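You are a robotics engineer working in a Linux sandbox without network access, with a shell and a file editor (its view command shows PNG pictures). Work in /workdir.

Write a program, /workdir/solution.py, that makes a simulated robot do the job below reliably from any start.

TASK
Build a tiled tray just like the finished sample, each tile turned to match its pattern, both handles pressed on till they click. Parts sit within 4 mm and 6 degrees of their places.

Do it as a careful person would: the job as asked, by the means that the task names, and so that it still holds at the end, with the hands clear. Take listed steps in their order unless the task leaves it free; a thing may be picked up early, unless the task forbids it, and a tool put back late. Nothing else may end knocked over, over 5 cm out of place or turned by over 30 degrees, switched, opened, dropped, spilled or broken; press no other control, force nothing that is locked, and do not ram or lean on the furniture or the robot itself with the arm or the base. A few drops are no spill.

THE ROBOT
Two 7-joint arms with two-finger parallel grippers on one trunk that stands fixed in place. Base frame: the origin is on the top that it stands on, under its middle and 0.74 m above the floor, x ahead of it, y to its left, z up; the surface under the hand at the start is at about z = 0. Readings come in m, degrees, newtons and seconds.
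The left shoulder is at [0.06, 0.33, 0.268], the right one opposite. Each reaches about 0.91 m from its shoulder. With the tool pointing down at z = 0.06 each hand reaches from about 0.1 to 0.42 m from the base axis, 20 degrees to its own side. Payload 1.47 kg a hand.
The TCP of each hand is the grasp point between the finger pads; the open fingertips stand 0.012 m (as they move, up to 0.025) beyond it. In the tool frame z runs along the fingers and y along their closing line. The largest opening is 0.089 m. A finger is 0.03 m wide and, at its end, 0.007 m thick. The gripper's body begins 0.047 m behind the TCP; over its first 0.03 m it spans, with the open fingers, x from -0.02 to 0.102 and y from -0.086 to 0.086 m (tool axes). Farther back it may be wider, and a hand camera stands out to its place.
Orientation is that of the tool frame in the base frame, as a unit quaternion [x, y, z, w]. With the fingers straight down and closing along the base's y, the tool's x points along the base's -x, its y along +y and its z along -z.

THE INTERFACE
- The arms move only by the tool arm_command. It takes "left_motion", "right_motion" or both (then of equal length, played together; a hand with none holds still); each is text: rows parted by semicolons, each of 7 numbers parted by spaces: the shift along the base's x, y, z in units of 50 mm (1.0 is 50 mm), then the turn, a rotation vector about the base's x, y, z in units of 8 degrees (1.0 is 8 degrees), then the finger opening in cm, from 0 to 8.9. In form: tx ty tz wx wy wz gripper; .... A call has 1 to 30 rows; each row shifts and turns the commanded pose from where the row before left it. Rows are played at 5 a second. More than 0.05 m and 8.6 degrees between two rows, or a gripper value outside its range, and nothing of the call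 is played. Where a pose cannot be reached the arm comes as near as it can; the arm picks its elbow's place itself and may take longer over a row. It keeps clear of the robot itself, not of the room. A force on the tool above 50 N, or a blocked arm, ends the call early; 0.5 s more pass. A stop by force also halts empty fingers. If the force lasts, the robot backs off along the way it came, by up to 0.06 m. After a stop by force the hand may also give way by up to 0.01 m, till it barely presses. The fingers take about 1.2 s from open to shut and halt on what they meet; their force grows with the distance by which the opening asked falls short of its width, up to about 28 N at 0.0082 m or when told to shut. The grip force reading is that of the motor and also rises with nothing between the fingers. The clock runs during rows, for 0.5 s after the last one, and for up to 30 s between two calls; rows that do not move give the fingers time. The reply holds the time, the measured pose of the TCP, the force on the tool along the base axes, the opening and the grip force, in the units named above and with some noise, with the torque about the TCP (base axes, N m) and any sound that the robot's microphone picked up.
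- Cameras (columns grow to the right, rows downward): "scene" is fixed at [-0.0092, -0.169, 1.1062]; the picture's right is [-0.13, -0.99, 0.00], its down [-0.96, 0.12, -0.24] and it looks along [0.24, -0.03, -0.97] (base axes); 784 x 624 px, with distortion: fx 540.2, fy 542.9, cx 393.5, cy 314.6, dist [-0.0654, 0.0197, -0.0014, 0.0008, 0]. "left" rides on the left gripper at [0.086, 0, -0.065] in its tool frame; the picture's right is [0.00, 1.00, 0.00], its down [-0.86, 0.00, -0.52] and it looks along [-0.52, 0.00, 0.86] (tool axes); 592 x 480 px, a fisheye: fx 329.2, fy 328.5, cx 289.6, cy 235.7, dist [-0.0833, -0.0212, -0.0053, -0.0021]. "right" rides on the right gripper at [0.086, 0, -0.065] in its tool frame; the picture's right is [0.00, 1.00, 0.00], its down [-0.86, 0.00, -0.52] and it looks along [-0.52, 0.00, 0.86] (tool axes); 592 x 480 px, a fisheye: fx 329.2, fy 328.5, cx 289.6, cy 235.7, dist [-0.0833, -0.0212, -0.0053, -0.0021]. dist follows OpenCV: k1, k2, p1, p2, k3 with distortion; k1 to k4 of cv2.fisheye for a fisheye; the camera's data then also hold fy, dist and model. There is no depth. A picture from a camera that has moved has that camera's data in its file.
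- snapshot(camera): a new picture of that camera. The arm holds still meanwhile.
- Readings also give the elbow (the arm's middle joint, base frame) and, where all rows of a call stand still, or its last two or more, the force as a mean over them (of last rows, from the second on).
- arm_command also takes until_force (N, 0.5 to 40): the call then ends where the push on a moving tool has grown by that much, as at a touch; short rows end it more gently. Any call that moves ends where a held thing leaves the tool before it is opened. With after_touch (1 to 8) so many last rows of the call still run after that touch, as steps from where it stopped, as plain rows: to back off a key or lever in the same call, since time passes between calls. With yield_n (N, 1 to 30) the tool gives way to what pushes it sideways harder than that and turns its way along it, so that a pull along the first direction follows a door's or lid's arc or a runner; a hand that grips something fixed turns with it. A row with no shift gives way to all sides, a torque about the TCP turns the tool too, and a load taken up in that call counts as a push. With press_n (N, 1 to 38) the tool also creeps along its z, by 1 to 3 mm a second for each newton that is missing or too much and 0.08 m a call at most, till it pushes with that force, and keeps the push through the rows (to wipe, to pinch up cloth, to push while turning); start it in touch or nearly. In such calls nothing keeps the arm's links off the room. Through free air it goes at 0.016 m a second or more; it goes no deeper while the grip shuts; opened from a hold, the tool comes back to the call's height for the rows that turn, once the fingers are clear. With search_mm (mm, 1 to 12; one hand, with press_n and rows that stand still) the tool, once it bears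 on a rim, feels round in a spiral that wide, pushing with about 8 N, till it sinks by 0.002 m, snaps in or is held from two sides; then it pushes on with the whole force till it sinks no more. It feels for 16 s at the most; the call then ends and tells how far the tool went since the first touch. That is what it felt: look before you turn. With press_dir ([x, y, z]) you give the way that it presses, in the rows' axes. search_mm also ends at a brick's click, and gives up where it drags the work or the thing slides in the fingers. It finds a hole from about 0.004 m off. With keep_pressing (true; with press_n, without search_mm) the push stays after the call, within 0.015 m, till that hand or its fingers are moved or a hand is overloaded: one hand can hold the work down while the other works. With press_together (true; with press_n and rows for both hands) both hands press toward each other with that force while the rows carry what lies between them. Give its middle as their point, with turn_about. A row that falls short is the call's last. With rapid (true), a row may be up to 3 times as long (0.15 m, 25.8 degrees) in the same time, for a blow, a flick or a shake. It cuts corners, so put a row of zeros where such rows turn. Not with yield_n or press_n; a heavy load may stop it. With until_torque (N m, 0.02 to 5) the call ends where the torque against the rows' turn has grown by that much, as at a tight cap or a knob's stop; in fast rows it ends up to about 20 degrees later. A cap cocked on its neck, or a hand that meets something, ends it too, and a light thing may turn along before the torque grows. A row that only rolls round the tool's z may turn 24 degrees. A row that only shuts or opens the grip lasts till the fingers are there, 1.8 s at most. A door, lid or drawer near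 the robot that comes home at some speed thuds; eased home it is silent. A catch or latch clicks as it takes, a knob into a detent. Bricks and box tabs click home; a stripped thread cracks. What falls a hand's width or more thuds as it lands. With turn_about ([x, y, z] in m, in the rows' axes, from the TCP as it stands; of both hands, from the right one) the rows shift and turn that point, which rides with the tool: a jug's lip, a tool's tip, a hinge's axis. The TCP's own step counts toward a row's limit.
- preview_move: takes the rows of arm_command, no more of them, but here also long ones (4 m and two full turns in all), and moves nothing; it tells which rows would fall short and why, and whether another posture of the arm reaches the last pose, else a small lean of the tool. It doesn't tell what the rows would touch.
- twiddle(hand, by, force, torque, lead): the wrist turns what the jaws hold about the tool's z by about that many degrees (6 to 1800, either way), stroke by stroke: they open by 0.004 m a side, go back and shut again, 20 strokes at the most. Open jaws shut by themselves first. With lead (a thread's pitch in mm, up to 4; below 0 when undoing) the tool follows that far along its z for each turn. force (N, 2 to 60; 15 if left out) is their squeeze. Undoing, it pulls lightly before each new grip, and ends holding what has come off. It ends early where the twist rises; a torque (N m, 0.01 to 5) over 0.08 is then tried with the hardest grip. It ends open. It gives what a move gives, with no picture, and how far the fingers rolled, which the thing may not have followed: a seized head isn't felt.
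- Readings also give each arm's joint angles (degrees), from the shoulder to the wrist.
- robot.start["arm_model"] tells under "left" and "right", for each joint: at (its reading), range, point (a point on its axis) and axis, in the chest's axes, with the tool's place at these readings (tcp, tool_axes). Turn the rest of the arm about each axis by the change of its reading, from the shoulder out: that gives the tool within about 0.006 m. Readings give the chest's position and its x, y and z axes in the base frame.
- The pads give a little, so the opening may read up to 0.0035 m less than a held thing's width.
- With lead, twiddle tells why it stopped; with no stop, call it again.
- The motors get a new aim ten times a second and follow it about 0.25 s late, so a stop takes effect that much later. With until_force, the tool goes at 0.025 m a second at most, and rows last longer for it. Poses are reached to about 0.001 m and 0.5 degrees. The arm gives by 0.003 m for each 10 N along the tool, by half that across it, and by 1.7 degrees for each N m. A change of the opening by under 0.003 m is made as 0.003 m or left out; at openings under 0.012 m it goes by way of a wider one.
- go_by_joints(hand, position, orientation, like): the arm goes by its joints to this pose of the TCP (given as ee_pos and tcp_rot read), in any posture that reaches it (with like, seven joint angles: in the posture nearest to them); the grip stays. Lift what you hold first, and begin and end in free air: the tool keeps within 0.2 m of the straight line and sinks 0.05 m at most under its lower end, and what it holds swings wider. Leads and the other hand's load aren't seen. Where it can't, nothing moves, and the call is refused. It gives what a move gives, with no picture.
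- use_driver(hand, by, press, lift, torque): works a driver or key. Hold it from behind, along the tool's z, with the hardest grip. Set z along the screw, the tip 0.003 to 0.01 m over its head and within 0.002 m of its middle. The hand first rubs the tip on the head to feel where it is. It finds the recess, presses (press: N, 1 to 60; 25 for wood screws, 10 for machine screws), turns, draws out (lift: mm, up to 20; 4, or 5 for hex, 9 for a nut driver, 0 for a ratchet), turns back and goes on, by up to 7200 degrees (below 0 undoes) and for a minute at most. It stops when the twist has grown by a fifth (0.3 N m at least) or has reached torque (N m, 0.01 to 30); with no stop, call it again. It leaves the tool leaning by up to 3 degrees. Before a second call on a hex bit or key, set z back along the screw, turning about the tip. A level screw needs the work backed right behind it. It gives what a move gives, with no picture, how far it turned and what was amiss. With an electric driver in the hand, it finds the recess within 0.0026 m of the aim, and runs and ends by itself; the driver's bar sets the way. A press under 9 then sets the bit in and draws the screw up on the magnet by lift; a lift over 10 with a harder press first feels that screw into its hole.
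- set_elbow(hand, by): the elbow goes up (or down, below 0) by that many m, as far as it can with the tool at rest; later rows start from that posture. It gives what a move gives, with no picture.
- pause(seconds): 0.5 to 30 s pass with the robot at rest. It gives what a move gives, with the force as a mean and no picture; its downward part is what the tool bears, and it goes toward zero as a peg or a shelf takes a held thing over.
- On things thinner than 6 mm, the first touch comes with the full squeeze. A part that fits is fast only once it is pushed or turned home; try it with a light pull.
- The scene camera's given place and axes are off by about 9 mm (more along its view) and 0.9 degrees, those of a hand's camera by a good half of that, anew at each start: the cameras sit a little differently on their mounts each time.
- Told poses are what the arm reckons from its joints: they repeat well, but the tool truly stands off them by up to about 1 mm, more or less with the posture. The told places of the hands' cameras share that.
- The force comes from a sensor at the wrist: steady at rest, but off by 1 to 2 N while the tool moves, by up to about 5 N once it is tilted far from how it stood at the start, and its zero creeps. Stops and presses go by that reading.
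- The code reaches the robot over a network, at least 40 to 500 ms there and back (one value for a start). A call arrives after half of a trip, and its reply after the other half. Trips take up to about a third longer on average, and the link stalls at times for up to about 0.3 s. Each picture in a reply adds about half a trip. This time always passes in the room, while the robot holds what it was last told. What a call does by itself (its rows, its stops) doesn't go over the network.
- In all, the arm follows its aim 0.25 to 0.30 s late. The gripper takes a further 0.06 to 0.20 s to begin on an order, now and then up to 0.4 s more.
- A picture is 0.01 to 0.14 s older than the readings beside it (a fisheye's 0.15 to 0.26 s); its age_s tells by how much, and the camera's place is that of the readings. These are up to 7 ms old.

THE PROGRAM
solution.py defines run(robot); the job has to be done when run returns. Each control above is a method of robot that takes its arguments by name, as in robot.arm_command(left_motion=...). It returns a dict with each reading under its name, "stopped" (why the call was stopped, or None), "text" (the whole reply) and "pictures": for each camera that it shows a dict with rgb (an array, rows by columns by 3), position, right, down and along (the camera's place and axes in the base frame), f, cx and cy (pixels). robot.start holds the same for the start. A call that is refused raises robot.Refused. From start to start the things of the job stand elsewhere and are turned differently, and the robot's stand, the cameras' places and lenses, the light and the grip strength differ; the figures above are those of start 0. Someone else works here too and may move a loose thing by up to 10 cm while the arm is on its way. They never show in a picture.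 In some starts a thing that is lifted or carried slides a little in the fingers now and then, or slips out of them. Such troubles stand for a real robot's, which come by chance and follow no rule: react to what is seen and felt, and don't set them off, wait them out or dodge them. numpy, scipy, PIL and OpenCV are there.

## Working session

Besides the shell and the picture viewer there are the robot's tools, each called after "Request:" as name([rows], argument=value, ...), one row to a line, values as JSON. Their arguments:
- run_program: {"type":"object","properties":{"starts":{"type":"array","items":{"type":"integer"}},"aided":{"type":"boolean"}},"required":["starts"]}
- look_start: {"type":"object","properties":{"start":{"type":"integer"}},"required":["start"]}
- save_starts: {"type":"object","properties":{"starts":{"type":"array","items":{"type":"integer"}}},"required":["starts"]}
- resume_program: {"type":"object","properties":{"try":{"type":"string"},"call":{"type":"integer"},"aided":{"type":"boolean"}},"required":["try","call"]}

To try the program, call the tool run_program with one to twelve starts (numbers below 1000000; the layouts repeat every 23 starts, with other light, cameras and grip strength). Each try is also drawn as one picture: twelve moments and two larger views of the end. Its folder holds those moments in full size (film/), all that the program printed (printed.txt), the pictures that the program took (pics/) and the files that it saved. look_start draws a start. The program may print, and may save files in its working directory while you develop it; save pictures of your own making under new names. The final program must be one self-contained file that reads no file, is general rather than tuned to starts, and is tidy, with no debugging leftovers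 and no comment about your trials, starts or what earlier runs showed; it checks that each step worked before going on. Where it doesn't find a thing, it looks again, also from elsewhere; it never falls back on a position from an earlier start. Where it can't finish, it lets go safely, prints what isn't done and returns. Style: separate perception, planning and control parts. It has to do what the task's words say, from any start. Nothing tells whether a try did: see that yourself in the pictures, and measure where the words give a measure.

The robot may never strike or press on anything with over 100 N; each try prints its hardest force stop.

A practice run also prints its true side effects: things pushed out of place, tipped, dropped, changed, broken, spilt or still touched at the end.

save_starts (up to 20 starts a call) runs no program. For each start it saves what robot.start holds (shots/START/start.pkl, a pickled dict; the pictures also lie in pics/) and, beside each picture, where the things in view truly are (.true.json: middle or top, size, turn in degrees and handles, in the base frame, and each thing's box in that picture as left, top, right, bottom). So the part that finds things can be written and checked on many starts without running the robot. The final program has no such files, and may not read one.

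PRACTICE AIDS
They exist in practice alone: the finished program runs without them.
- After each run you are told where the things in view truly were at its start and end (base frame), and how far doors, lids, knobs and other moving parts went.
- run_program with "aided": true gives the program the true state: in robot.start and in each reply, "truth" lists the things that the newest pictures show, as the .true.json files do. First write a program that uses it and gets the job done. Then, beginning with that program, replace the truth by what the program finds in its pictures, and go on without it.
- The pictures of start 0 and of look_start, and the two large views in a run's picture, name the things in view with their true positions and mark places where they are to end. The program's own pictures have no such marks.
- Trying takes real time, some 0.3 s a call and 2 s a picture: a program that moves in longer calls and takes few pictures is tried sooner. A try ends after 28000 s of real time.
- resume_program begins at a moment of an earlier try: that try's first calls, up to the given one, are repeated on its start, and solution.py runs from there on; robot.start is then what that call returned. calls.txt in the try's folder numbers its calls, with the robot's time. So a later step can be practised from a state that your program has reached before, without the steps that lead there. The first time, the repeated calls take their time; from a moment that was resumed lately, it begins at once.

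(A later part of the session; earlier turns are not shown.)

```bash
cd /workdir && cat src/c_see.py
```

```text
# ======================================================================================
# Perception: pictures, tiles and the cameras' mounts
# ======================================================================================

NOMINAL_MOUNT = shift(.08625, 0, -.0647) @ turn(Y, -31.13 * DEG) @ turn(Z, 90 * DEG)
TILE_GRID = grid(np.arange(100) - 49.5, np.arange(100) - 49.5) * 0.5 * MM


class Camera:
    """What is learnt of a hand's camera: how it sits on the tool, and the colour in which it shows the bench."""

    def __init__(self):
        self.mount = NOMINAL_MOUNT
        self.white = np.ones(3, np.float32)
        self.calibrated = False


class View:
    """A picture of a hand's fisheye camera, with the pose of the tool when it was taken."""

    def __init__(self, picture, camera, position, opening):
        self.picture, self.camera, self.focal = picture, camera, picture["f"]
        self.rgb = picture["rgb"].astype(np.float32) / 255
        axes = Rotation.from_matrix(np.array([picture["right"], picture["down"], picture["along"]]).T).as_matrix()
        self.tool = shift(*position)
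        self.tool[:3, :3] = axes @ NOMINAL_MOUNT[:3, :3].T
        self.gripper = Part(gripper_kind(opening), self.tool)

    @property
    def eye(self):
        return (self.tool @ self.camera.mount)[:3, 3]

    def project(self, points, mount=None):
        local = apply(inverse(self.tool @ (self.camera.mount if mount is None else mount)), points)
        radius = norm(local[..., :2]) + 1e-12
        angle = np.minimum(np.arctan2(radius, local[..., 2]), 1.2)
        scale = angle * np.polyval([*self.picture["dist"][::-1], 1], angle ** 2) / radius
        lens = self.picture
        return local[..., :2] * scale[..., None] * (lens["f"], lens["fy"]) + (lens["cx"], lens["cy"])

    def colours_at(self, pixels):
        """Colours at a 2-D array of pixels, relative to the bench's colour."""
        rgb = cv2.remap(self.rgb, np.float32(pixels), None, cv2.INTER_LINEAR, borderMode=cv2.BORDER_REPLICATE)
        return rgb / self.camera.white

    def colours(self, points):
        return self.colours_at(self.project(points))

    def sees(self, points, others=()):
        """Whether points lie in the picture, hidden neither by the gripper nor by other parts."""
        pixels = self.project(points)
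        height, width = self.rgb.shape[:2]
        seen = ((pixels > 4) & (pixels < (width - 5, height - 5))).all(-1)
        seen &= norm(pixels - (self.picture["cx"], self.picture["cy"])) < 0.87 * self.focal
        for part in (self.gripper, *others):
            if seen.any():
                seen[seen] = ~hidden_by(part, self.eye, points[seen])
        return seen


def hidden_by(part, eye, points):
    eye, points = apply(inverse(part.pose), eye), apply(inverse(part.pose), points)
    low, high = np.minimum(points.min(0), eye), np.maximum(points.max(0), eye)
    hidden = np.zeros(len(points), bool)
    for solid in part.kind.solids:
        if (solid.corners.min(0) < high).all() and (solid.corners.max(0) > low).all():
            hidden |= solid.hides(eye, points)
    return hidden


class Doubt:
    """How far a pose may be off: standard deviations along and about the axes of a frame."""

    def __init__(self, shifts_mm, turns_degrees, frame=None):
        self.spread = np.r_[np.array(shifts_mm) * MM, np.array(turns_degrees) * DEG]
        self.frame = frame

    def frame_for(self, part):
        return flat_pose(*part.pose[:3, 3], yaw_of(part.pose)) if self.frame is None else self.frame

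    def motions(self, frame, points):
        """How points move for each of the six unknowns, taken in standard deviations: [n, 6, 3]."""
        axes = frame[:3, :3].T
        turns = np.cross(axes, (points - frame[:3, 3])[:, None])
        return np.concatenate([np.broadcast_to(axes, turns.shape), turns], 1) * self.spread[:, None]

    def change(self, frame, unknowns):
        step = unknowns * self.spread
        return frame @ pose(step[:3], step[3:]) @ inverse(frame)


def flat_doubt(shift_mm, turn_degrees):
    """For a thing that lies level at a known height."""
    return Doubt((shift_mm, shift_mm, 0.4), (0.1, 0.1, turn_degrees))


def fit_tile(view, tile, doubt, others=()):
    """Moves a tile till its pattern matches the picture. Gives the tile and how well it matches."""
    frame, start, placement, unknowns = doubt.frame_for(tile), tile.pose, tile.pose, np.zeros(6)
    for blur in (6, 4, 2.5, 1.5, 1.2, 1.2):
        points = apply(placement, TILE_GRID)
        seen = np.kron(view.sees(points[2::4, 2::4], others), np.ones((4, 4), np.uint8))
        seen = cv2.erode(seen, np.ones((5, 5)), borderValue=0, iterations=2)[::2, ::2] > 0
        if seen.mean() < 0.35 or (view.eye - placement[:3, 3]) @ placement[:3, 2] < 0:
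            return tile, 0.0
        pixel = norm(view.eye - placement[:3, 3]) / view.focal / (0.5 * MM)
        face = cv2.GaussianBlur(tile.kind.face, (0, 0), np.hypot(0.9 * pixel, blur), borderType=cv2.BORDER_REPLICATE)
        shown = cv2.GaussianBlur(view.colours(points), (0, 0), blur, borderType=cv2.BORDER_REPLICATE)[::2, ::2][seen]
        points, expected = points[::2, ::2][seen], face[::2, ::2][seen]
        x, y = TILE_GRID[::2, ::2][seen][:, :2].T * 40
        shading = np.c_[x * 0 + 1, x, y, x * x, x * y, y * y]
        # Glare on the glaze veils the pattern, so its strength may vary over the tile.
        tinted = expected @ np.linalg.lstsq(np.c_[expected, shading], shown, rcond=None)[0][:3]
        terms = np.c_[expected, shading, tinted.mean(1)[:, None] * shading[:, 1:3]]
        solve = np.linalg.pinv(terms)
        tint = solve @ shown
        rest = shown - terms @ tint
        slopes = np.stack([g[::2, ::2][seen] @ tint[:3] for g in np.gradient(face, 0.5 * MM, axis=(0, 1))], 1)
        motions, sight = doubt.motions(frame, points) @ placement[:3, :3], (points - view.eye) @ placement[:3, :3]
        slides = motions[..., :2] - motions[..., 2:] * (sight[:, :2] / sight[:, 2:])[:, None]
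        effects = -(slides @ slopes).reshape(len(points), -1)
        effects = (effects - terms @ (solve @ effects)).reshape(-1, 6, 3).transpose(1, 0, 2).reshape(6, -1)
        noise = 40 * rest.var() + 1e-6
        unknowns += np.linalg.solve(effects @ effects.T / noise + np.eye(6), effects @ rest.ravel() / noise - unknowns)
        placement = doubt.change(frame, unknowns) @ start
    return Part(tile.kind, placement), likeness(shown, expected, shading)


def likeness(shown, expected, shading):
    """The lower of the correlations in brightness and in hue, once smooth shading is taken out of both."""
    mix = np.array([[.33, .33, .33], [.7, -.7, 0], [.4, .4, -.8]]).T
    shown, expected = ((c - shading @ np.linalg.lstsq(shading, c, rcond=None)[0]) @ mix for c in (shown, expected))
    return min(np.sum(a * b) / np.sqrt((np.sum(a * a) + 1e-4 * len(a)) * np.sum(b * b))
               for a, b in ((shown[:, :1], expected[:, :1]), (shown[:, 1:], expected[:, 1:])))


def tile_guesses(view, centre, reach, kinds):
    """Tiles whose pattern roughly shows within reach of a point, at that point's height; the likeliest first."""
    step = 2.5 * MM
    count = int((reach + 0.03) / step)
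    fine = (np.arange(-2 * count, 2 * count) + 0.5) * step / 2
    faces = [(kind, quarter, np.ascontiguousarray(np.rot90(cv2.resize(kind.face[5:-5, 5:-5], (18, 18),
              interpolation=cv2.INTER_AREA), quarter))) for kind in kinds for quarter in range(4)]
    guesses = []
    for yaw in np.arange(0, 90, 11.25) * DEG:
        frame = flat_pose(*centre, yaw)
        plane = view.colours(apply(frame, grid(fine, fine)))
        plane = cv2.resize(plane, None, fx=0.5, fy=0.5, interpolation=cv2.INTER_AREA)
        scores = np.array([cv2.matchTemplate(plane, face, cv2.TM_CCOEFF_NORMED) for _, _, face in faces])
        best = scores.max(0)
        for i, j in np.argwhere((best > 0.45) & (best == cv2.dilate(best, np.ones((9, 9))))):
            kind, quarter, _ = faces[scores[:, i, j].argmax()]
            place = frame @ flat_pose((i + 9 - count) * step, (j + 9 - count) * step, 0, quarter * np.pi / 2)
            if norm(place[:3, 3] - centre) < reach:
                guesses.append((best[i, j], Part(kind, place)))
    return apart([tile for _, tile in sorted(guesses, key=lambda guess: -guess[0])], 0.015)


def apart(parts, distance):
    """The parts that keep a distance from all kept before them."""
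    kept = []
    for part in parts:
        if all(norm(part.pose[:2, 3] - other.pose[:2, 3]) > distance for other in kept):
            kept.append(part)
    return kept


GOOD_TILE_MATCH = 0.78


def find_tiles(view, centre, reach, kinds=TILES, doubt=flat_doubt(5, 10), others=()):
    fits = [fit_tile(view, guess, doubt, others) for guess in tile_guesses(view, centre, reach, kinds)]
    return apart([tile for tile, match in sorted(fits, key=lambda fit: -fit[1]) if match > GOOD_TILE_MATCH], 0.04)


def calibrate(camera, views, centre):
    """Finds the mount for which the tiles about a point of the rack lie in the same places in all views."""
    sightings = []
    for view in views:
        sightings += [(view, tile) for tile in find_tiles(view, centre, 0.17)]
    for _ in range(2):
        tiles = apart([tile for _, tile in sightings], 0.04)
        places = np.array([tile.pose[:3, 3] for tile in tiles])
        owners = [norm(places - tile.pose[:3, 3]).argmin() for _, tile in sightings]
        pixels = [view.project(tile.pose[:3, 3]) for view, tile in sightings]

        def mount_of(unknowns):
            return NOMINAL_MOUNT @ pose(unknowns[:3], unknowns[3:6])

        def misses(unknowns):
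            mount = mount_of(unknowns)
            points = np.c_[unknowns[7:].reshape(-1, 2), np.full(len(tiles), TILE_ON_RACK + unknowns[6])]
            seen = {view: view.project(points, mount) for view in views}
            errors = [seen[view][owner] - pixel for (view, _), owner, pixel in zip(sightings, owners, pixels)]
            return np.r_[np.ravel(errors), unknowns[:7] / np.array([.02, .02, .02, .04, .04, .04, .001])]

        found = least_squares(misses, np.r_[np.zeros(7), places[:, :2].ravel()], x_scale=MM, loss="soft_l1", f_scale=0.4)
        camera.mount = mount_of(found.x)
        errors = norm(found.fun[:-7].reshape(-1, 2))
        places[:, :2], places[:, 2] = found.x[7:].reshape(-1, 2), TILE_ON_RACK
        fits = [(view, *fit_tile(view, Part(tile.kind, flat_pose(*places[owner], yaw_of(tile.pose))), flat_doubt(2, 3)))
                for (view, tile), owner, error in zip(sightings, owners, errors) if error < 3]
        sightings = [(view, tile) for view, tile, match in fits if match > GOOD_TILE_MATCH]
    camera.calibrated = len({view for view, _ in sightings}) >= 4 and len(sightings) >= 12 and np.median(errors) < 0.8


def bench_colour(views):
    """The commonest bright colour of the bench's top."""
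    samples = []
    for view in views:
        points = grid(np.arange(0.1, 0.72, 0.01), view.eye[1] + np.arange(-0.3, 0.3, 0.01))
        samples.append((view.colours(points) * view.camera.white)[view.sees(points)])
    samples = np.vstack(samples)
    return np.median(samples[samples.sum(1) > np.quantile(samples.sum(1), 0.45)], axis=0)
```

```bash
cd /workdir && cat src/c_shape.py
```

```text
# ======================================================================================
# Perception: wooden parts and handles, by their outlines
# ======================================================================================

def colour_level(colour, rgb):
    """Rises by about 1 from the bench into a part of that colour, and is above 0 only within one."""
    redness = np.log((rgb[..., 0] + 0.03) / (rgb[..., 1] + 0.03))
    if colour == "black":
        return np.minimum(np.log(0.36 / (rgb.max(-1) + 0.03)) / 0.6, (0.45 - redness) / 0.12)
    return np.minimum((redness - (0.3 if colour == "dark wood" else 0.12)) / 0.16, 2.2)


def outline_points(view, part, others):
    """Points on a part's outline that a view shows against something unlike it.

    Gives them with their outward normals and with whether the bare bench is what lies behind them.
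    """
    eye = apply(inverse(part.pose), view.eye)
    edges, normals = (np.concatenate(found) for found in zip(*(solid.outline(eye) for solid in part.kind.plain)))
    spans = norm(unit(edges[:, 0] - eye) - unit(edges[:, 1] - eye)) * view.focal
    counts = np.ceil((spans - 2.5) / 6).astype(int)
    shares = np.array([(step + 0.5) / count for count in counts for step in range(count)])[:, None]
    edges, normals = np.repeat(edges, counts, 0), np.repeat(normals, counts, 0) @ part.pose[:3, :3].T
    points = apply(part.pose, edges[:, 0] + shares * (edges[:, 1] - edges[:, 0]))
    beside = points + normals * 2.5 * norm(points - view.eye)[:, None] / view.focal
    ground = view.eye + (beside - view.eye) * (view.eye[2] + 3 * MM) / np.maximum(view.eye[2] - beside[:, 2:], 0.01)
    others = [other for other in others if other is not part]
    keep = view.sees(beside, others) & view.sees(ground, [part] + [o for o in others if o.kind.colour == part.kind.colour])
    return points[keep], normals[keep], view.sees(ground[keep], others)


class Profiles:
    """The pictures across the expected outlines of some parts, from inside to outside.

    Offsets count in pixels, or in strides of a given length where the pixels are finer.
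    """

    def __init__(self, views, parts, others, doubt, frame, reach, stride):
        self.offsets = np.arange(-2 * reach - 9, 2 * reach + 10) / 2
        outlines = [(view, part, *outline_points(view, part, list(others) + parts)) for view in views for part in parts]
        rows = [self._sample(*outline, doubt, frame, stride) for outline in outlines if len(outline[2])]
        self.count = sum(len(row[0]) for row in rows)
        if rows:
            self.effects, self.steps, self.slopes, self.noise, self.weights = (np.concatenate(column) for column in zip(*rows))

    def _sample(self, view, part, points, normals, on_bench, doubt, frame, stride):
        pixels = view.project(points)
        along = unit(view.project(points + 0.1 * MM * np.cross(normals, unit(points - view.eye))) - pixels)
        across = along[:, ::-1] * (1, -1)
        gain = dot(view.project(points + 0.1 * MM * normals) - pixels, across) / (0.1 * MM)
        strides = np.sign(gain) * np.maximum(abs(gain) * stride, 1)
        across, gain = across * strides[:, None], gain / strides
        lines = pixels[:, None] + self.offsets[:, None] * across[:, None]
        rgb = np.mean([view.colours_at(lines + aside * along[:, None]) for aside in (-1.2, 0, 1.2)], 0)
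        level = colour_level(part.kind.colour, rgb)
        if part.kind in RAILS:      # with a sheen on it, dark wood is as pale as light wood
            level[on_bench] = colour_level("light wood", rgb)[on_bench]
        inside, outside = np.roll(level, 4, 1), np.roll(level, -4, 1)
        steps = np.clip(inside - outside, 0, 1) * np.clip(1 + 2 * np.maximum(inside, np.roll(level, 9, 1)), 0, 1)
        steps[:, :9] = steps[:, -4:] = 0
        effects = dot(doubt.motions(frame, points), normals[:, None]) * gain[:, None]
        noise = np.where(normals[:, 2] < -0.05, 2.0, 0.5)   # an edge that faces downward borders on its own shadow
        return effects, steps, norm(np.gradient(rgb ** 2.2, axis=1)), noise, np.where(on_bench, 1, 0.15)

    def search(self, unknowns, scale):
        """The change of the unknowns, among random ones, that puts most of the outline on a step in colour."""
        tries = np.random.default_rng(0).normal(size=(2500, 6)) * scale * np.linspace(0, 1.6, 2500)[:, None] ** 0.5
        blur = 0.5 + 0.15 * scale * np.sqrt(np.mean(np.sum(self.effects ** 2, 1)))
        steps = cv2.GaussianBlur(self.steps * np.clip(self.slopes / 0.1, 0.1, 1), (0, 1), 2 * blur).ravel()
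        width = len(self.offsets)
        columns = np.clip(np.round(2 * tries @ self.effects.T) + width // 2, 0, width - 1).astype(int)
        support = steps[columns + np.arange(self.count) * width] @ self.leverage().sum(1)
        return tries[np.argmax(support * (1 - 0.01 * np.sum((tries + unknowns) ** 2, 1)))]

    def leverage(self):
        """Each point's share in fixing each of the unknowns that matter."""
        squares = self.effects ** 2
        squares = squares[:, squares.max(0) > 0.15 * np.median(np.sort(squares.max(0))[-3:])] * self.weights[:, None]
        return squares / squares.sum(0)

    def refine(self, unknowns):
        """The change of the unknowns that puts the outline on the sharpest edges nearby."""
        evidence = self.slopes * self.steps * np.exp(-(self.offsets / 3) ** 2)
        rows, peak = np.arange(self.count), np.clip(evidence.argmax(1), 1, len(self.offsets) - 2)
        before, top, after = (self.slopes[rows, peak + k] for k in (-1, 0, 1))
        found = self.offsets[peak] + np.clip((after - before) / (4 * np.maximum(2 * top - before - after, 1e-6)), -.4, .4)
        trust, change = self.weights * self.steps[rows, peak] * np.minimum(top / 0.06, 1) / self.noise ** 2 / 4, np.zeros(6)
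        for scale in (4, 2, 1, 1):
            weights = trust / (1 + ((found - self.effects @ change) / (scale * self.noise)) ** 2)
            weighted = self.effects.T * weights
            change = np.linalg.solve(weighted @ self.effects + np.eye(6), weighted @ found - unknowns)
        return change

    def match(self):
        """The share of the outline that lies on a step in colour, for the unknown that is worst supported."""
        hits = self.steps[:, abs(self.offsets) <= 1].max(1)
        return (hits @ self.leverage()).min()


def fit_outlines(views, parts, doubt, others=()):
    """Moves some parts as one till their outlines match the pictures. Gives the change and how well they match."""
    frame, coarse = doubt.frame_for(parts[0]), 0.7 * MM
    others = [other for other in others if other not in parts]

    def fit(searches):
        unknowns = np.zeros(6)
        for scale, stride in [(scale, coarse) for scale in searches] + [(0, coarse), (0, 0), (0, 0), (None, coarse)]:
            change = doubt.change(frame, unknowns)
            moved = [Part(part.kind, change @ part.pose) for part in parts]
            profiles = Profiles(views, moved, others, doubt, frame, int(50 * (scale or 0)) + 3, stride)
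            if profiles.count < 15:
                return np.eye(4), 0.0
            if scale is None:
                return change, profiles.match()
            unknowns += profiles.search(unknowns, scale) if scale else profiles.refine(unknowns)

    near = fit(())
    if near[1] > 0.88:
        return near
    far = fit((1, 0.7, 0.25))
    return far if far[1] > near[1] + 0.03 else near


def footprint_guesses(views, model, area, others, count):
    """Where a resting part's footprint stands out in its colour, within an area of the bench; the likeliest first."""
    step, half = 3 * MM, 52
    points = grid(*(np.arange(low - half * step, high + half * step, step) for low, high in area.T), model.pose[2, 3])
    shown, seen = 0, 0.2
    for view in views:
        ground = (view.eye + (points - view.eye) * view.eye[2] / (view.eye[2] - model.pose[2, 3]))[..., :2]
        sees = cv2.resize(np.float32(view.sees(points[1::3, 1::3], others)), points.shape[1::-1])
        sees *= ((ground > area[0]) & (ground < area[1])).all(-1)
        shown = shown + sees * np.clip(0.3 + colour_level(model.kind.colour, view.colours(points)), 0, 1)
        seen = seen + sees
    shown = np.float32(shown / seen)
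    models, scores = [Part(model.kind, turn(Z, yaw) @ model.pose) for yaw in np.arange(0, 360, 4) * DEG], []
    for turned in models:
        inside = np.zeros((2 * half + 1, 2 * half + 1), np.float32)
        for solid in turned.kind.plain:
            hull = cv2.convexHull(np.int32((apply(turned.pose, solid.corners)[:, 1::-1] / step + half) * 16))
            cv2.fillConvexPoly(inside, hull, 1, shift=4)
        inside = cv2.erode(inside, np.ones((2, 2)))
        around = cv2.dilate(inside, np.ones((9, 9))) - cv2.dilate(inside, np.ones((5, 5)))
        scores.append(cv2.matchTemplate(shown, inside / inside.sum() - around / around.sum(), cv2.TM_CCORR))
    scores, points = np.array(scores), points[half:-half, half:-half]
    best = scores.max(0)
    peaks = np.argwhere((best > 0.2) & (best == cv2.dilate(best, np.ones((7, 7)))))
    return [Part(model.kind, shift(*points[i, j, :2]) @ models[scores[:, i, j].argmax()].pose)
            for i, j in sorted(peaks, key=lambda peak: -best[tuple(peak)])[:count]]


# ======================================================================================
# Perception: any loose part
# ======================================================================================

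ANY_LIE = Doubt((3, 3, 3), (4, 2.5, 2))


def rolls_of(kind):
    """The turns about its length in which a part can rest, the usual ones first."""
    return np.array((0, 87, -87) if kind is HANDLE else (0, 90, -90, 180) if kind in RAILS else (0,)) * DEG


def good_match(kind):
    return {"glaze": GOOD_TILE_MATCH, "black": 0.6}.get(kind.colour, 0.7)


def fit_part(views, part, doubt, others):
    """Moves a part till it matches the pictures. Gives a new part and how well it matches."""
    others = [other for other in others if other is not part]
    if part.kind in TILES:
        return max((fit_tile(view, part, doubt, others) for view in views), key=lambda fit: fit[1])
    change, match = fit_outlines(views, [part], doubt, others)
    return Part(part.kind, change @ part.pose), match


def levels_under(part, others):
    """The heights of the level tops that a part may rest on."""
    tops = [(other, apply(other.pose, other.kind.plain[0].corners)[:, 2].max())
            for other in others if other.kind in (RACK, BOARD, *TILES)]
    return [0.0] + [top for other, top in tops if box_gaps(np.append(part.pose[:2, 3], top), *boxes_of([other])).min() < 0.015]


def fit_loose(views, part, others):
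    """Fits a part in any lie, but takes it to rest flat where that suits the pictures as well."""
    others = [other for other in others if other is not part]
    free, match = fit_part(views, part, ANY_LIE, others)
    level = flat_pose(*free.pose[:3, 3], yaw_of(free.pose))
    flat = min((Part(part.kind, level @ turn(X, roll)).resting(height)
                for roll in rolls_of(part.kind) for height in levels_under(free, others)),
               key=lambda model: np.ptp(model.corners() - free.corners(), axis=0).max() + gap_between(model.pose, free.pose)[0])
    if abs(flat.corners() - free.corners()).max() < (5 if part.kind in TILES else 10) * MM:
        flat, flat_match = fit_part(views, flat, flat_doubt(2, 1.5), others)
        if flat_match > match - 0.1:
            return flat, flat_match
    return free, match


def find_shapes(views, kind, wanted, area, others):
    """Up to so many rails, handles or bottoms. Unusual lies are tried only if some are still missing."""
    found, rolls = [], rolls_of(kind)
    for tried, height in ((rolls[:2 if kind is HANDLE else 1], 0), (rolls, 0), (rolls, 8 * MM), (rolls, 20 * MM)):
        fits = [fit_loose(views, guess, others + found) if height else fit_part(views, guess, flat_doubt(4, 2.5), others + found)
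                for roll in tried
                for guess in footprint_guesses(views, Part(kind, turn(X, roll)).resting(height), area, others + found, 3 * wanted + 1)]
        for part, match in sorted(fits, key=lambda fit: -fit[1]):
            if match > good_match(kind) + 0.05 and len(found) < wanted and not any(meet(part, other) for other in others + found):
                found.append(part)
        if len(found) == wanted:
            break
    return found


def meet(a, b):
    """Whether two parts would take up the same room."""
    return any(box_gaps(one.pose[None, :3, 3], *boxes_of([other])).min() < MM for one, other in ((a, b), (b, a)))


def all_tiles(views, others):
    """The twelve tiles or as many as the pictures show, wherever they lie."""
    fits, tiles = [], []
    for view in views:
        for guess in tile_guesses(view, np.append(view.eye[:2], TILE_ON_RACK), 0.3, TILES):
            if all(norm(guess.pose[:2, 3] - tile.pose[:2, 3]) > 0.02 for tile, match in fits if match > 0.9):
                rough, match = fit_tile(view, guess, Doubt((5, 5, 4), (3, 3, 10)), others)
                fits += [fit_loose([view], rough, others)] if match > GOOD_TILE_MATCH else []
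        tiles = apart([tile for tile, match in sorted(fits, key=lambda fit: -fit[1]) if match > GOOD_TILE_MATCH], 0.03)
        if len(tiles) >= 12:
            break
    return tiles


def rack_middle(tiles):
    """The y of the middle one of the rack's three slats, from the tiles on them."""
    ys = np.array([tile.pose[1, 3] for tile in tiles])
    slats = np.round((ys - np.median(ys)) / 0.085)
    return np.median(ys - 0.085 * slats)
```

```bash
cd /workdir && cat src/d_arm.py
```

```text
# ======================================================================================
# Planning: the arms and the room they move in
# ======================================================================================

def hand_spheres(opening):
    """Gripper and camera in the tool frame, without the flat ends of the fingers."""
    tip, half = fingertip(opening), opening / 2
    parts = [beads(0.041, (0, 0, -0.15), (0, 0, -0.085)), beads(0.021, (0.045, 0, -0.105), (0.088, 0, -0.07))]
    for side in (1, -1):
        parts += [beads(0.02, (0, side * 0.04, -0.088), (0, side * (half + 0.023), tip - 0.063), step=0.02),
                  beads(0.016, (0, side * (half + 0.006), tip - 0.035))]
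    return np.vstack(parts)


def finger_spheres(opening):
    """The flat ends of the fingers in the tool frame."""
    return np.array([(x, side * (opening / 2 + 0.0035), fingertip(opening) - back, 0.0035)
                     for x in np.linspace(-0.012, 0.012, 5) for side in (1, -1) for back in (0.0035, 0.012)])


class Arm:
    """Kinematics of one arm. Links and axes are those of the right arm folded up; the left one mirrors it."""

    FOLDED = np.array([0, 0, 0, np.pi, 0, 0, 0])
    POINTS = np.array([(0, 0, .268), (0, 0, .268), (0, 0, .561), (.0525, 0, .561), (.13, 0, .2185),
                       (.13, 0, .2185), (.206, 0, .1215)])
    TOOL = pose((.206, 0, -.0285), X * np.pi)
    LINKS = (beads(.048, (0, 0, .05), (0, 0, .15)),
             beads(.048, (0, 0, .19), (0, 0, .268), (0, .04, .268)),
             beads(.047, (0, .085, .268), (0, .085, .375), (0, 0, .385), (0, 0, .44)),
             beads(.046, (0, 0, .48), (.0525, 0, .561), (.0525, -.04, .561)),
             beads(.045, (.0525, -.08, .561), (.13, -.08, .48), (.13, 0, .48), (.13, 0, .42)),
             np.vstack([beads(.042, (.13, 0, .385), (.13, -.01, .35)),
                        beads(.033, (.13, -.04, .335), (.13, -.07, .29), (.13, -.072, .2185))]),
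             beads(.043, (.13, -.035, .2185), (.13, .04, .2185), (.206, 0, .2185), (.206, 0, .16)))
    LIMIT_MARGIN = 7 * DEG

    def __init__(self, side, model):
        self.side = side
        mirror = 1 if side == "right" else -1
        self.base = np.array([*model["point"][0][:2], 0.0])
        self.axes = np.array([Z * mirror, Y, Z * mirror, Y, -Z * mirror, Y, -Z * mirror])
        self.points = self.POINTS + self.base
        self.tool = shift(*self.base) @ self.TOOL
        self.links = [moved_spheres(shift(*self.base), link * [1, mirror, 1, 1]) for link in self.LINKS]
        self.low, self.high = np.array(model["range"]).T * DEG + [[self.LIMIT_MARGIN], [-self.LIMIT_MARGIN]]

    def frames(self, postures):
        """How each link is moved from the folded arm: [..., 8, 4, 4]."""
        postures = np.asarray(postures) - self.FOLDED
        frames = [np.broadcast_to(np.eye(4), postures.shape[:-1] + (4, 4))]
        for joint, (axis, point) in enumerate(zip(self.axes, self.points)):
            step = frames[0].copy()
            step[..., :3, :3] = rotations(axis, postures[..., joint])
            step[..., :3, 3] = point - step[..., :3, :3] @ point
            frames.append(frames[-1] @ step)
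        return np.stack(frames, -3)

    def tool_poses(self, postures):
        return self.frames(postures)[..., 7, :, :] @ self.tool

    def spheres(self, postures, hand):
        """Centres [..., n, 3], radii and link numbers of the arm with the given spheres on its tool."""
        links = self.links + [moved_spheres(self.tool, hand)]
        frames = self.frames(postures)
        centres = [link[:, :3] @ np.swapaxes(frames[..., i, :3, :3], -1, -2) + frames[..., i, None, :3, 3]
                   for i, link in enumerate(links)]
        numbers = np.repeat(np.arange(8), [len(link) for link in links])
        return np.concatenate(centres, -2), np.vstack(links)[:, 3], numbers

    def postures(self, tool):
        """Postures within the joints' ranges that reach a pose, in closed form for a sweep of the last joint."""
        axes, shoulder, elbow, wrist = self.axes, self.points[0], self.points[3], self.points[4]
        roll = np.tile(np.linspace(self.low[6], self.high[6], 57), 4)
        first, second = np.repeat([[0, 0, 1, 1], [0, 1, 0, 1]], 57, axis=1)
        moved = tool @ inverse(self.tool)
        wrist_turn = moved[:3, :3] @ rotations(axes[6], -roll)
        centre = apply(moved, self.points[6]) + rotate(wrist_turn, wrist - self.points[6])
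        fore, upper = wrist - elbow, shoulder - elbow
        bend = angles_giving(axes[3], fore, upper, (fore @ fore + upper @ upper - norm(centre - shoulder) ** 2) / 2)[1]
        from_fore = elbow - wrist + rotate(rotations(axes[3], -bend), upper)
        from_wrist = unrotate(wrist_turn, shoulder - centre)
        twist = np.choose(first, angles_giving(axes[4], axes[5], from_fore, dot(axes[5], from_wrist)))
        nod = angle_about(axes[5], from_wrist, unrotate(rotations(axes[4], twist), from_fore))
        lower = rotations(axes[3], bend) @ rotations(axes[4], twist) @ rotations(axes[5], nod)
        upper_turn = wrist_turn @ np.swapaxes(lower, -1, -2)
        lean = np.choose(second, angles_giving(axes[1], axes[2], axes[0], rotate(upper_turn, axes[2]) @ axes[0]))
        swing = angle_about(axes[0], rotate(rotations(axes[1], lean), axes[2]), rotate(upper_turn, axes[2]))
        rest = np.swapaxes(rotations(axes[0], swing) @ rotations(axes[1], lean), -1, -2) @ upper_turn
        swivel = angle_about(axes[2], X, rotate(rest, X))
        found = wrap(np.c_[swing, lean, swivel, bend, twist, nod, roll]) + self.FOLDED
        return found[self.within_range(found)]

    def within_range(self, postures, slack=0.0):
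        return ((postures >= self.low - slack - 1e-9) & (postures <= self.high + slack + 1e-9)).all(-1)

    def follow(self, postures, goal, steps=4):
        """Where postures drift when rows take the tool straight to a goal: [steps, n, 7]; nan if they fail."""
        start, trail = self.tool_poses(postures[0]), []
        for share in np.arange(1, steps + 1) / steps:
            aim = blend(start, goal, share)
            for _ in range(2):
                frames = self.frames(postures)
                tools = frames[:, 7] @ self.tool
                axes = rotate(frames[:, :7, :3, :3], self.axes)
                points = rotate(frames[:, :7, :3, :3], self.points) + frames[:, :7, :3, 3]
                jacobian = np.concatenate([np.cross(axes, tools[:, None, :3, 3] - points), axes], -1)
                twist = np.cross(tools[:, :3, :3], aim[:3, :3], axis=-2).sum(-1) / 2
                error = np.c_[aim[:3, 3] - tools[:, :3, 3], twist]
                gram = np.swapaxes(jacobian, 1, 2) @ jacobian + 1e-5 * np.eye(6)
                postures = postures + rotate(jacobian, np.linalg.solve(gram, error[..., None])[..., 0])
            reached = norm(self.tool_poses(postures)[:, :3, 3] - aim[:3, 3]) < MM
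            trail.append(np.where(reached[:, None], postures, np.nan))
        return np.array(trail)

    def awkwardness(self, postures):
        """Small for an upright elbow, an untwisted forearm and joints far from their stops."""
        elbow = self.frames(postures)[..., 3, :, :] @ np.append(self.points[3], 1)
        room = np.minimum(postures - self.low, self.high - postures)
        return (0.5 * abs(postures[..., 2]) + 0.5 * abs(postures[..., 4]) + 0.15 * postures[..., 4] ** 2
                + 3 * (0.57 - elbow[..., 2]) + 2 * np.maximum(0.25 - room, 0).sum(-1))


MAST = np.vstack([beads(.05, (0, 0, .03), (0, 0, .05)), beads(.035, (.05, 0, .09), (-.08, 0, .09)),
                  beads(.022, (0, 0, .12), (-.2, 0, .8))])


def sphere_gaps(centres, radii, others, other_radii):
    """The least gap between two sets of spheres, for each leading index."""
    squares = (dot(centres, centres)[..., None] + dot(others, others)[..., None, :]
               - 2 * centres @ np.swapaxes(others, -1, -2))
    return (np.sqrt(np.maximum(squares, 0)) - radii[:, None] - other_radii).min((-1, -2))


def self_gaps(centres, radii, links):
    pairs = ((links <= 1, links >= 4), (links == 2, links >= 5), ((links == 3) | (links == 4), links == 7))
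    gaps = [sphere_gaps(centres[..., a, :], radii[a], centres[..., b, :], radii[b]) for a, b in pairs]
    forearm = sphere_gaps(centres[..., links == 5, :], radii[links == 5], centres[..., links == 7, :], radii[links == 7])
    return np.min(gaps + [forearm + 0.01], 0)


class Obstacles:
    """All that one arm has to keep clear of."""

    def __init__(self, arm, fixtures, parts, other_arm_spheres):
        self.arm, self.other = arm, other_arm_spheres
        self.fixtures = boxes_of(fixtures) if fixtures else None
        self.parts = boxes_of(parts) if parts else None

    def gaps(self, postures, hand):
        """For each posture, the room to spare toward tall things, and toward the bench and the parts on it."""
        centres, radii, links = self.arm.spheres(postures, hand)
        gap = self_gaps(centres, radii, links) - 0.015
        centres, radii = centres[..., links > 1, :], radii[links > 1]
        tall = [gap, sphere_gaps(centres, radii, MAST[:, :3], MAST[:, 3]) - 0.012,
                sphere_gaps(centres, radii, *self.other) - 0.025]
        if self.fixtures:
            tall.append((box_gaps(centres, *self.fixtures).min(-1) - radii).min(-1) - 0.008)
        low = centres[..., 2] - radii
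        near = low < 0.1
        if self.parts and near.any():
            low[near] = np.minimum(low[near], box_gaps(centres[near], *self.parts).min(-1)
                                   - np.broadcast_to(radii, low.shape)[near])
        return np.min(tall, 0), low.min(-1)

    def clear(self, postures, hand, above=0.0):
        tall, low = self.gaps(postures, hand)
        return (tall > 0) & (low > above)


class Reach:
    """A way to use an arm: the tool's poses from the first on, the posture for the first, and what it costs."""

    def __init__(self, poses, cost=0.0, **details):
        self.poses, self.cost, self.posture = poses, cost, None
        self.__dict__.update(details)


def travel(a, b):
    return norm((a - b) * (1, 1, .7, 1, .7, .5, .35))


def best_reach(obstacles, options, hand, start=None):
    """The cheapest option for which the arm has a posture that is clear all along; None if there is none."""
    arm = obstacles.arm
    postures = [arm.postures(option.poses[0]) for option in options]
    owners = np.repeat(np.arange(len(options)), [len(found) for found in postures])
    if not len(owners):
        return None
    postures = np.vstack(postures)
    costs = arm.awkwardness(postures) + np.array([option.cost for option in options])[owners]
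    if start is not None:
        costs += 0.5 * travel(postures, start)
    best, order = None, np.argsort(costs)
    for batch in np.array_split(order, len(order) // 40 + 1):
        if best and costs[batch[0]] > best.cost:
            break
        batch = batch[obstacles.clear(postures[batch], hand)]
        for owner in np.unique(owners[batch]):
            chosen = batch[owners[batch] == owner]
            trail = postures[chosen][None]
            for goal in options[owner].poses[1:]:
                alive = np.isfinite(trail[-1]).all(-1)
                chosen, trail = chosen[alive], trail[:, alive]
                if len(chosen):
                    trail = np.concatenate([trail, arm.follow(trail[-1], goal)])
            alive = arm.within_range(trail, 2 * DEG).all(0)
            if not alive.any():
                continue
            chosen, trail = chosen[alive], trail[:, alive]
            tall, low = (gap.min(0) for gap in obstacles.gaps(trail, hand))
            total = np.where((tall > 0) & (low > 0), costs[chosen] + 50 * np.maximum(0.025 - tall, 0), np.inf)
            if total.min() < (best.cost if best else np.inf):
                best = Reach(**{k: v for k, v in vars(options[owner]).items() if k != "cost"}, cost=total.min())
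                best.posture = postures[chosen[total.argmin()]]
    return best


def plan_route(obstacles, start, goal, hand, refused):
    """Postures to pass on the way to a goal, each leg straight in the joints; None if no way is clear.

    Legs like those that the robot has refused are left out.
    """
    arm = obstacles.arm
    ends = np.array([start, goal])
    tall_floor, low_floor = (min(want, gap.min() - 0.003) for want, gap in zip((0.005, 0.012), obstacles.gaps(ends, hand)))

    @functools.lru_cache(None)
    def leg_clear(i, j):
        if any(travel(nodes[i], a) + travel(nodes[j], b) < 0.45 for a, b in refused):
            return False
        postures = np.linspace(nodes[i], nodes[j], int(travel(nodes[i], nodes[j]) / 0.06) + 4)
        tall, low = obstacles.gaps(postures, hand)
        path = arm.tool_poses(postures)[:, :3, 3]
        bulge = norm(path - np.linspace(path[0], path[-1], len(path))).max()
        return (tall.min() > tall_floor and low.min() > low_floor and bulge < 0.18
                and path[:, 2].min() > min(path[0, 2], path[-1, 2]) - 0.035)

    nodes = [start, goal]
    if leg_clear(0, 1):
        return [goal]
    stops = [arm.follow(end[None], shift(z=rise) @ arm.tool_poses(end))[-1, 0] for end in ends for rise in (0.04, 0.12, 0.22)]
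    for share, lean, bend in itertools.product((0, .25, .5, .75, 1), (-25, -5, 15), (110, 140)):
        swing, _, swivel, _, twist, nod, roll = (1 - share) * start + share * goal
        stops.append(np.array([swing + swivel, lean * DEG, 0, bend * DEG, 0, (180 - lean - bend) * DEG, roll]))
        stops.append(np.array([swing, lean * DEG, swivel, bend * DEG, 0, (180 - lean - bend) * DEG, roll]))
        if abs(twist) > 20 * DEG:
            stops.append(np.array([swing, lean * DEG, swivel, bend * DEG, twist, nod, roll]))
    stops = np.array(stops)
    stops = stops[arm.within_range(stops, 2 * DEG)]
    nodes += list(stops[obstacles.clear(stops, hand, 0.012)])
    lengths = travel(np.array(nodes)[:, None], np.array(nodes)[None]) + 0.3
    for _ in range(400):
        total, before = dijkstra(lengths, indices=0, return_predecessors=True)
        if total[1] > 100:
            return None
        path = [1]
        while path[0] != 0:
            path.insert(0, before[path[0]])
        blocked = next(((i, j) for i, j in zip(path, path[1:]) if not leg_clear(i, j)), None)
        if blocked is None:
            return [nodes[i] for i in path[1:]]
        lengths[blocked] = 1000
    return None


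def viewing_options(target, distance, unlike=None):
    """Tool poses from which the camera has a point in its clear field; costlier if turned like a given yaw."""
    options = []
    in_tool = apply(NOMINAL_MOUNT, np.array([0, -np.sin(12 * DEG), np.cos(12 * DEG)]) * distance)
    for yaw, pitch in itertools.product(np.arange(0, 360, 30) * DEG, (0, 15 * DEG, -15 * DEG)):
        tool = tool_pose((0, 0, 0), yaw, pitch)
        tool[:3, 3] = target - apply(tool, in_tool)
        cost = 0.0 if pitch >= 0 else 0.8
        if unlike is not None:
            cost += sum(3 * max(1 - abs(wrap(yaw - other)) / (75 * DEG), 0) for other in unlike)
        options.append(Reach([tool], cost, yaw=yaw))
    return options
```

```bash
cd /workdir && cat src/e_plan.py src/f_hand.py
```

```text
# ======================================================================================
# Planning: the tray, the grips and free places
# ======================================================================================

LIFT = 0.055            # parts are carried this far above their places
TILE_PITCH = 0.0505     # along the finished tray
SPACED_PITCH = 0.064    # leaves room for the fingers between the tiles of a row
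ROW_PITCH = 0.0512


def raised(placement, height):
    return shift(z=height) @ placement


class Slot:
    """A place for one part, in the frame of the tray's bottom. The part is first set down at its start."""

    def __init__(self, kind, place, start=None):
        self.kind, self.place, self.part = kind, place, None
        self.start = place if start is None else start

    def holds(self, placement, distance, angle):
        """Whether a pose lies that near to the way from the start to the place."""
        nearest = self.place.copy()
        nearest[0, 3] = np.clip(placement[0, 3], *sorted((self.start[0, 3], self.place[0, 3])))
        gaps = [gap_between(nearest @ half_turn, placement) for half_turn in symmetries(self.kind)]
        return any(off < distance and turned < angle for off, turned in gaps)


def symmetries(kind):
    return [np.eye(4)] if kind in TILES else [np.eye(4), turn(Z, np.pi)]


def tile_slot(column, row):
    """The sample's pattern: blue borders face outward, and the two halves of the flower face each other."""
    if row and abs(column) > 1:
        kind, yaw = CORNER, np.arctan2(row, np.sign(column)) - np.pi / 4
    elif row or abs(column) > 1:
        kind, yaw = BORDER, np.arctan2(row, 0 if row else column)
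    else:
        kind, yaw = FLOWER, np.arctan2(0, -column)
    return Slot(kind, *(flat_pose(column * pitch, row * ROW_PITCH, 9 * MM, yaw) for pitch in (TILE_PITCH, SPACED_PITCH)))


class Tray:
    """The tray's bottom and the slots on it."""

    def __init__(self, bottom):
        self.bottom = bottom
        self.long_rails = [Slot(LONG_RAIL, shift(0, side * 84.5 * MM, 10 * MM)) for side in (1, -1)]
        self.short_rails, self.handles = ([Slot(kind, flat_pose(side * 109.5 * MM, 0, height, np.pi / 2)) for side in (1, -1)]
                                          for kind, height in ((SHORT_RAIL, 10 * MM), (HANDLE, 60 * MM)))
        self.rows = [[tile_slot(column, row) for column in (-1.5, -0.5, 0.5, 1.5)] for row in (1, -1, 0)]
        self.tiles = [slot for row in self.rows for slot in row]
        self.slots = self.long_rails + self.tiles + self.short_rails + self.handles

    def parts(self):
        return [self.bottom] + [slot.part for slot in self.slots if slot.part]

    def woodwork(self):
        return [part for part in self.parts() if "wood" in part.kind.colour]

    def move(self, change):
        for part in self.parts():
            part.pose = change @ part.pose

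    def local(self, part):
        return inverse(self.bottom.pose) @ part.pose


class Grip:
    """A way to hold a part: the tool's pose in the part's frame, and the width between the fingers."""

    def __init__(self, roll, yaw, along, tip_height, width, cost):
        self.pose = turn(X, roll) @ turn(Z, yaw) @ tool_pose((along, 0, tip_height + fingertip(width)), 0)
        self.width, self.cost, self.roll, self.along = width, cost, roll, along


def grips_of(kind):
    """Families of grips; in each, the same grip from deep to shallow.

    Rails and handles are best held with one end right under the camera, where it can be measured.
    """
    if kind in TILES:
        return [[Grip(0, yaw, 0, -depth * MM, kind.width, (7.5 - depth) / 2) for depth in (7.5, 6, 4.5)]
                for yaw in np.arange(4) * np.pi / 2]
    best, families = 0.092 - kind.length / 2, []
    rolls = np.array([0, 20, -20, 40, -40, 60, -60, 79, -79, 100, -100]) * DEG if kind is HANDLE else rolls_of(kind)
    for roll, yaw, aside in itertools.product(rolls, (0, np.pi), (0, -0.016, -0.032, 0.016, 0.032, 0.06)):
        cost = 40 * abs(aside)
        if kind is HANDLE:
            families.append([Grip(roll, yaw, best + min(aside, 0.032), -depth * MM, 10 * MM, cost + abs(roll) + (9 - depth) / 5)
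                             for depth in (9, 6, 4, 3, 2)])
        else:
            width, height = (kind.width, kind.height) if abs(np.sin(roll)) < 0.5 else (kind.height, kind.width)
            families.append([Grip(roll, yaw, best + aside, height / 2 - depth * MM, width, cost + (14 - depth) / 20)
                             for depth in (14, 8.5)])
    return families


def squared(held):
    """A part in the tool frame as the shut fingers leave it: midway between them and square to them."""
    axes = held.pose[:3, :3].T
    side = unit(Y - axes[0] * axes[0, 1]) if held.kind is HANDLE else axes[abs(axes[:, 1]).argmax()]
    placement = pose(rotvec=np.cross(side * np.sign(side[1]), Y)) @ held.pose
    placement[:3, 3] = held.pose[:3, 3] * (1, 0, 1)
    return Part(held.kind, placement)


def part_spheres(part):
    """Small spheres along a part's edges, for checking the way on which it is carried."""
    points = [apply(part.pose @ solid.frame, np.array(list(itertools.product(
        *(np.linspace(-half, half, int(half / 0.025) + 2) if half > 0.0075 else [0] for half in solid.half)))))
        for solid in part.kind.solids]
    return np.c_[np.vstack(points), np.full(sum(map(len, points)), 0.005)]


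def suits_mounting(kind, grip):
    return kind in TILES or (abs(grip.roll) < 25 * DEG and kind.length / 2 + grip.along < 0.1)


def tool_tilt(tool):
    return np.pi - tilt_of(tool)


def finger_room(tool, openings, boxes):
    """How far the fingers' ends stay from some boxes and from the bench."""
    spheres = moved_spheres(tool, np.vstack([finger_spheres(opening) for opening in openings]))
    return (np.minimum(box_gaps(spheres[:, :3], *boxes).min(-1), spheres[:, 2]) - spheres[:, 3]).min()


def pick_options(part, grip_costs, others):
    """Ways to come down on a part with room for the fingers; grip_costs gives None for grips of no use."""
    boxes, options = boxes_of([other for other in others if other is not part]), []
    for family in grips_of(part.kind):
        tilt = tool_tilt(part.pose @ family[0].pose)
        if tilt > 28 * DEG:
            continue
        for grip, (slack, squeeze) in itertools.product(family, ((0.012, 0), (0.007, 0.8))):
            tool = part.pose @ grip.pose
            if finger_room(tool, (grip.width, grip.width + slack), boxes) > 0 and grip_costs(grip) is not None:
                cramped = finger_room(raised(tool, 2 * MM), (grip.width + slack + 0.006,), boxes) < 0
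                options.append(Reach([raised(tool, LIFT), tool], grip.cost + grip_costs(grip) + squeeze + cramped + 4 * tilt,
                                     part=part, grip=grip, opening=grip.width + slack))
                break
    return options


def mount_options(tray, slot, held, width, others):
    """Ways to lower a held part, given with its pose in the tool frame, into a slot with room for the fingers.

    Rails and handles first hover to one side, where they do not hide the tray's edge.
    """
    outward = tray.bottom.pose[:3, :3] @ unit(slot.place[:3, 3] * (1, 1, 0))
    options, asides = [], ((0, 0),) if slot.kind in TILES else ((0.035, 0), (-0.035, 1.5))
    for half_turn in symmetries(slot.kind):
        place = slot.start @ half_turn
        tool = tray.bottom.pose @ place @ inverse(held.pose)
        across = slot.kind in TILES and abs(tool[:3, 1] @ tray.bottom.pose[:3, 0]) < 0.9
        if not across and finger_room(tool, (width, width + 0.006), boxes_of(others)) > -0.3 * MM:
            above = raised(tool, LIFT)
            options += [Reach([shift(*aside * outward) @ above, above, tool], cost, place=place) for aside, cost in asides]
    return options


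def set_down_options(held, width, base, area, others, bottom):
    """Ways to leave a held part on a free bit of the bench, rolled toward upright as far as the hand allows."""
    up = held.pose[:3, 2]
    roll = np.arctan2(up[1], -up[2]) if held.kind not in TILES else 0.0
    limit = (75 if held.kind is HANDLE else 62) * DEG
    lean = turn(X, (roll - np.clip(roll, -limit, limit)) * np.sign(held.pose[0, 0]))
    model = Part(held.kind, lean).resting()
    tool = model.pose @ inverse(held.pose)
    hand = moved_spheres(tool, np.vstack([hand_spheres(width + 0.008), finger_spheres(width), finger_spheres(width + 0.008)]))
    tool = raised(tool, max(0.8 * MM - (hand[:, 2] - hand[:, 3]).min(), 0))
    spine = np.linspace(-1, 1, 9)[:, None] * X * held.kind.length / 2
    boxes, options = boxes_of(others), []
    for radius, heading, yaw in itertools.product((0.3, 0.37, 0.44, 0.52), np.arange(-110, 111, 10) * DEG, np.arange(8) * np.pi / 4):
        spot = flat_pose(*(base + radius * rotations(Z, heading) @ X), heading + yaw)
        points = apply(spot, spine)
        room = min(box_gaps(points, *boxes).min(), (points[:, :2] - area[0]).min(), (area[1] - points[:, :2]).min())
        if room > held.kind.width / 2 + 0.035:
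            down = spot @ tool
            back = down @ shift(z=-0.03)
            options.append(Reach([raised(down, LIFT), down, back, raised(back, LIFT - 0.02)],
                                 3 * abs(radius - 0.38) + 20 * max(0.09 - room, 0)
                                 + 20 * max(0.12 - box_gaps(points, *boxes_of([bottom])).min(), 0), spot=spot))
    return options


WORKING_POINTS = grid((-0.135, -0.07, 0, 0.07, 0.135), (-0.085, -0.04, 0.04, 0.085)).reshape(-1, 3)
TRAY_COVER = grid(np.linspace(-0.1175, 0.1175, 13), np.linspace(-0.0925, 0.0925, 11)).reshape(-1, 3)


def cramping(points, fixtures):
    """By how much the hand lacks room when it works at some points, for each leading index."""
    points = points * (1, 1, 0)
    lacks = [0.06 - box_gaps(points + 0.09 * Z, *boxes_of(fixtures)).min(-1), 0.18 - norm(points)]
    lacks += [0.155 - norm(points - (0.06, y, 0)) for y in (0.33, -0.33)]
    return np.maximum(np.max(lacks, axis=(0, -1)), 0)


def in_the_way(placements, part, margin):
    """Whether a part is within a margin of the tray's bottom at any of some poses."""
    points = np.vstack([apply(placement, TRAY_COVER) for placement in placements])
    heights = part.corners()[:, 2]
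    return min(box_gaps(points * (1, 1, 0) + height * Z, *boxes_of([part])).min()
               for height in np.linspace(heights.min(), heights.max(), 4)) < margin


def roomier_place(bottom, fixtures, rack, loose):
    """A pose nearby to slide the tray's bottom to and the loose parts in its way; None if it would not be worth it."""
    steps = np.array(list(itertools.product(np.arange(-9, 10) * 0.01, np.arange(-8, 9) * 0.015, np.arange(-8, 9) * 9 * DEG)))
    goals = np.array([shift(x, y) @ bottom.pose @ turn(Z, yaw) for x, y, yaw in steps])
    lacks = cramping(rotate(goals[:, None, :3, :3], WORKING_POINTS) + goals[:, None, :3, 3], fixtures)
    costs = 12 * lacks + norm(steps[:, :2]) + 0.12 * abs(steps[:, 2])
    best, least = None, costs[len(costs) // 2] - 0.06
    for index in np.argsort(costs):
        if costs[index] >= least:
            break
        way = [blend(bottom.pose, goals[index], share) for share in (0.25, 0.5, 0.75, 1)]
        if not in_the_way(way, rack, 0.006) and not in_the_way(way[-1:], rack, 0.025):
            blockers = [part for part in loose if in_the_way(way, part, 0.008)]
            if costs[index] + 0.04 * len(blockers) < least:
                best, least = (goals[index], blockers), costs[index] + 0.04 * len(blockers)
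    return best


# ======================================================================================
# Control: one hand
# ======================================================================================

WIDE_OPEN = 0.089


class Trouble(Exception):
    """A step did not work out."""


class Hand:
    """An arm with its gripper and camera."""

    def __init__(self, robot, side, readings):
        self.robot, self.side, self.readings = robot, side, readings
        self.arm = Arm(side, robot.start["arm_model"][side])
        self.camera = Camera()
        self.aim, self.opening = self.tool, WIDE_OPEN   # what the robot was last told
        self.held, self.held_width = None, 0.0          # a Part, with its pose in the tool frame
        self.heard = ""

    def reading(self, name):
        return np.array(self.readings[f"{self.side}_{name}"], float)

    @property
    def tool(self):
        return pose(self.reading("ee_pos"), Rotation.from_quat(self.reading("tcp_rot")).as_rotvec())

    @property
    def posture(self):
        return self.reading("joint angles") * DEG

    @property
    def width(self):
        return float(self.reading("gripper_width"))

    def grips(self, width):
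        return -5 * MM < self.width - width < 2 * MM

    def spheres(self):
        held = [part_spheres(self.held)] if self.held else []
        return np.vstack([hand_spheres(self.width), finger_spheres(self.width)] + held)

    def _take_in(self, reply, aims):
        """Notes a reply, and how far along its aims the tool got. Gives the reason if it was stopped."""
        self.readings.update(reply)
        self.heard += reply["text"]
        self.aim = aims[-1]
        if "is now the measured one" in reply["text"]:
            self.aim = self.tool
        elif reply["stopped"]:
            passed = [blend(a, b, share) for a, b in zip(aims, aims[1:]) for share in np.linspace(0, 1, 21)]
            self.aim = min(passed, key=lambda aim: norm(aim[:3, 3] - self.reading("ee_pos")))
        if self.held and not self.grips(self.held_width):
            lost, self.held = self.held, None
            raise Trouble(f"a {lost.kind.name} is not in the {self.side} hand")
        return reply["stopped"]

    def view_of(self, picture):
        return View(picture, self.camera, self.reading("ee_pos"), self.width)

    def look(self):
        return self.view_of(self.robot.snapshot(camera=self.side)["pictures"][self.side])

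    def go(self, posture):
        """Goes straight in the joints to a posture. Tells whether the robot took the order."""
        goal = self.arm.tool_poses(posture)
        try:
            reply = self.robot.go_by_joints(hand=self.side, position=goal[:3, 3].tolist(), like=(posture / DEG).tolist(),
                                            orientation=Rotation.from_matrix(goal[:3, :3]).as_quat().tolist())
        except self.robot.Refused:
            return False
        if self._take_in(reply, [self.aim, goal]) or gap_between(self.tool, goal)[0] > 0.01:
            self.aim = self.tool
            raise Trouble(f"the {self.side} arm was stopped on its way: {reply['stopped']}")
        return True

    def play(self, goals, step, **options):
        """Takes the tool straight from pose to pose in rows of a step's length. Gives the reason if it was stopped."""
        aims = [self.aim]
        for start, goal in zip([self.aim, *goals], goals):
            distance, angle = gap_between(start, goal)
            count = int(max(distance / step, angle / (350 * DEG * step))) + 1
            aims += [blend(start, goal, (row + 1) / count) for row in range(count)]
        for first in range(0, len(aims) - 1, 30):
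            some = aims[first:first + 31]
            rows = [np.r_[(b - a)[:3, 3] / 0.05, rotvec_of(b @ inverse(a)) / (8 * DEG), self.opening * 100]
                    for a, b in zip(some, some[1:])]
            motion = ";".join(" ".join(f"{value:.5f}" for value in row) for row in rows)
            stopped = self._take_in(self.robot.arm_command(**{f"{self.side}_motion": motion}, **options), some)
            if stopped:
                return stopped
        return None

    def move(self, *goals, step=0.02):
        """Moves through free air."""
        if self.play(goals, step) or gap_between(self.tool, goals[-1])[0] > 3 * MM:
            raise Trouble(f"the {self.side} hand does not get to where it should")

    def rise(self, height):
        self.play([raised(self.aim, min(height, 0.012)), raised(self.aim, height)], 0.02)

    def feel(self, goal, step, force):
        """Moves till the goal or till a touch. Gives the distance that is left."""
        way = unit((goal - self.aim)[:3, 3])
        self.play([goal], step, until_force=force)
        return (goal - self.tool)[:3, 3] @ way

    def open_to(self, opening):
        if abs(opening - self.opening) > MM:
            self.opening = opening
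            self.play([self.aim], 0.02)

    def grasp(self, part, width):
        """Shuts on a part that lies between the fingers, which centres it and turns it square to them."""
        self.held, self.held_width = squared(Part(part.kind, inverse(self.tool) @ part.pose)), width
        self.open_to(max(width - 0.01, 0))

    def release(self, slack):
        """Opens a little. Gives the part as it was last held."""
        part, self.held = Part(self.held.kind, self.tool @ self.held.pose), None
        self.open_to(self.held_width + slack)
        return part
```

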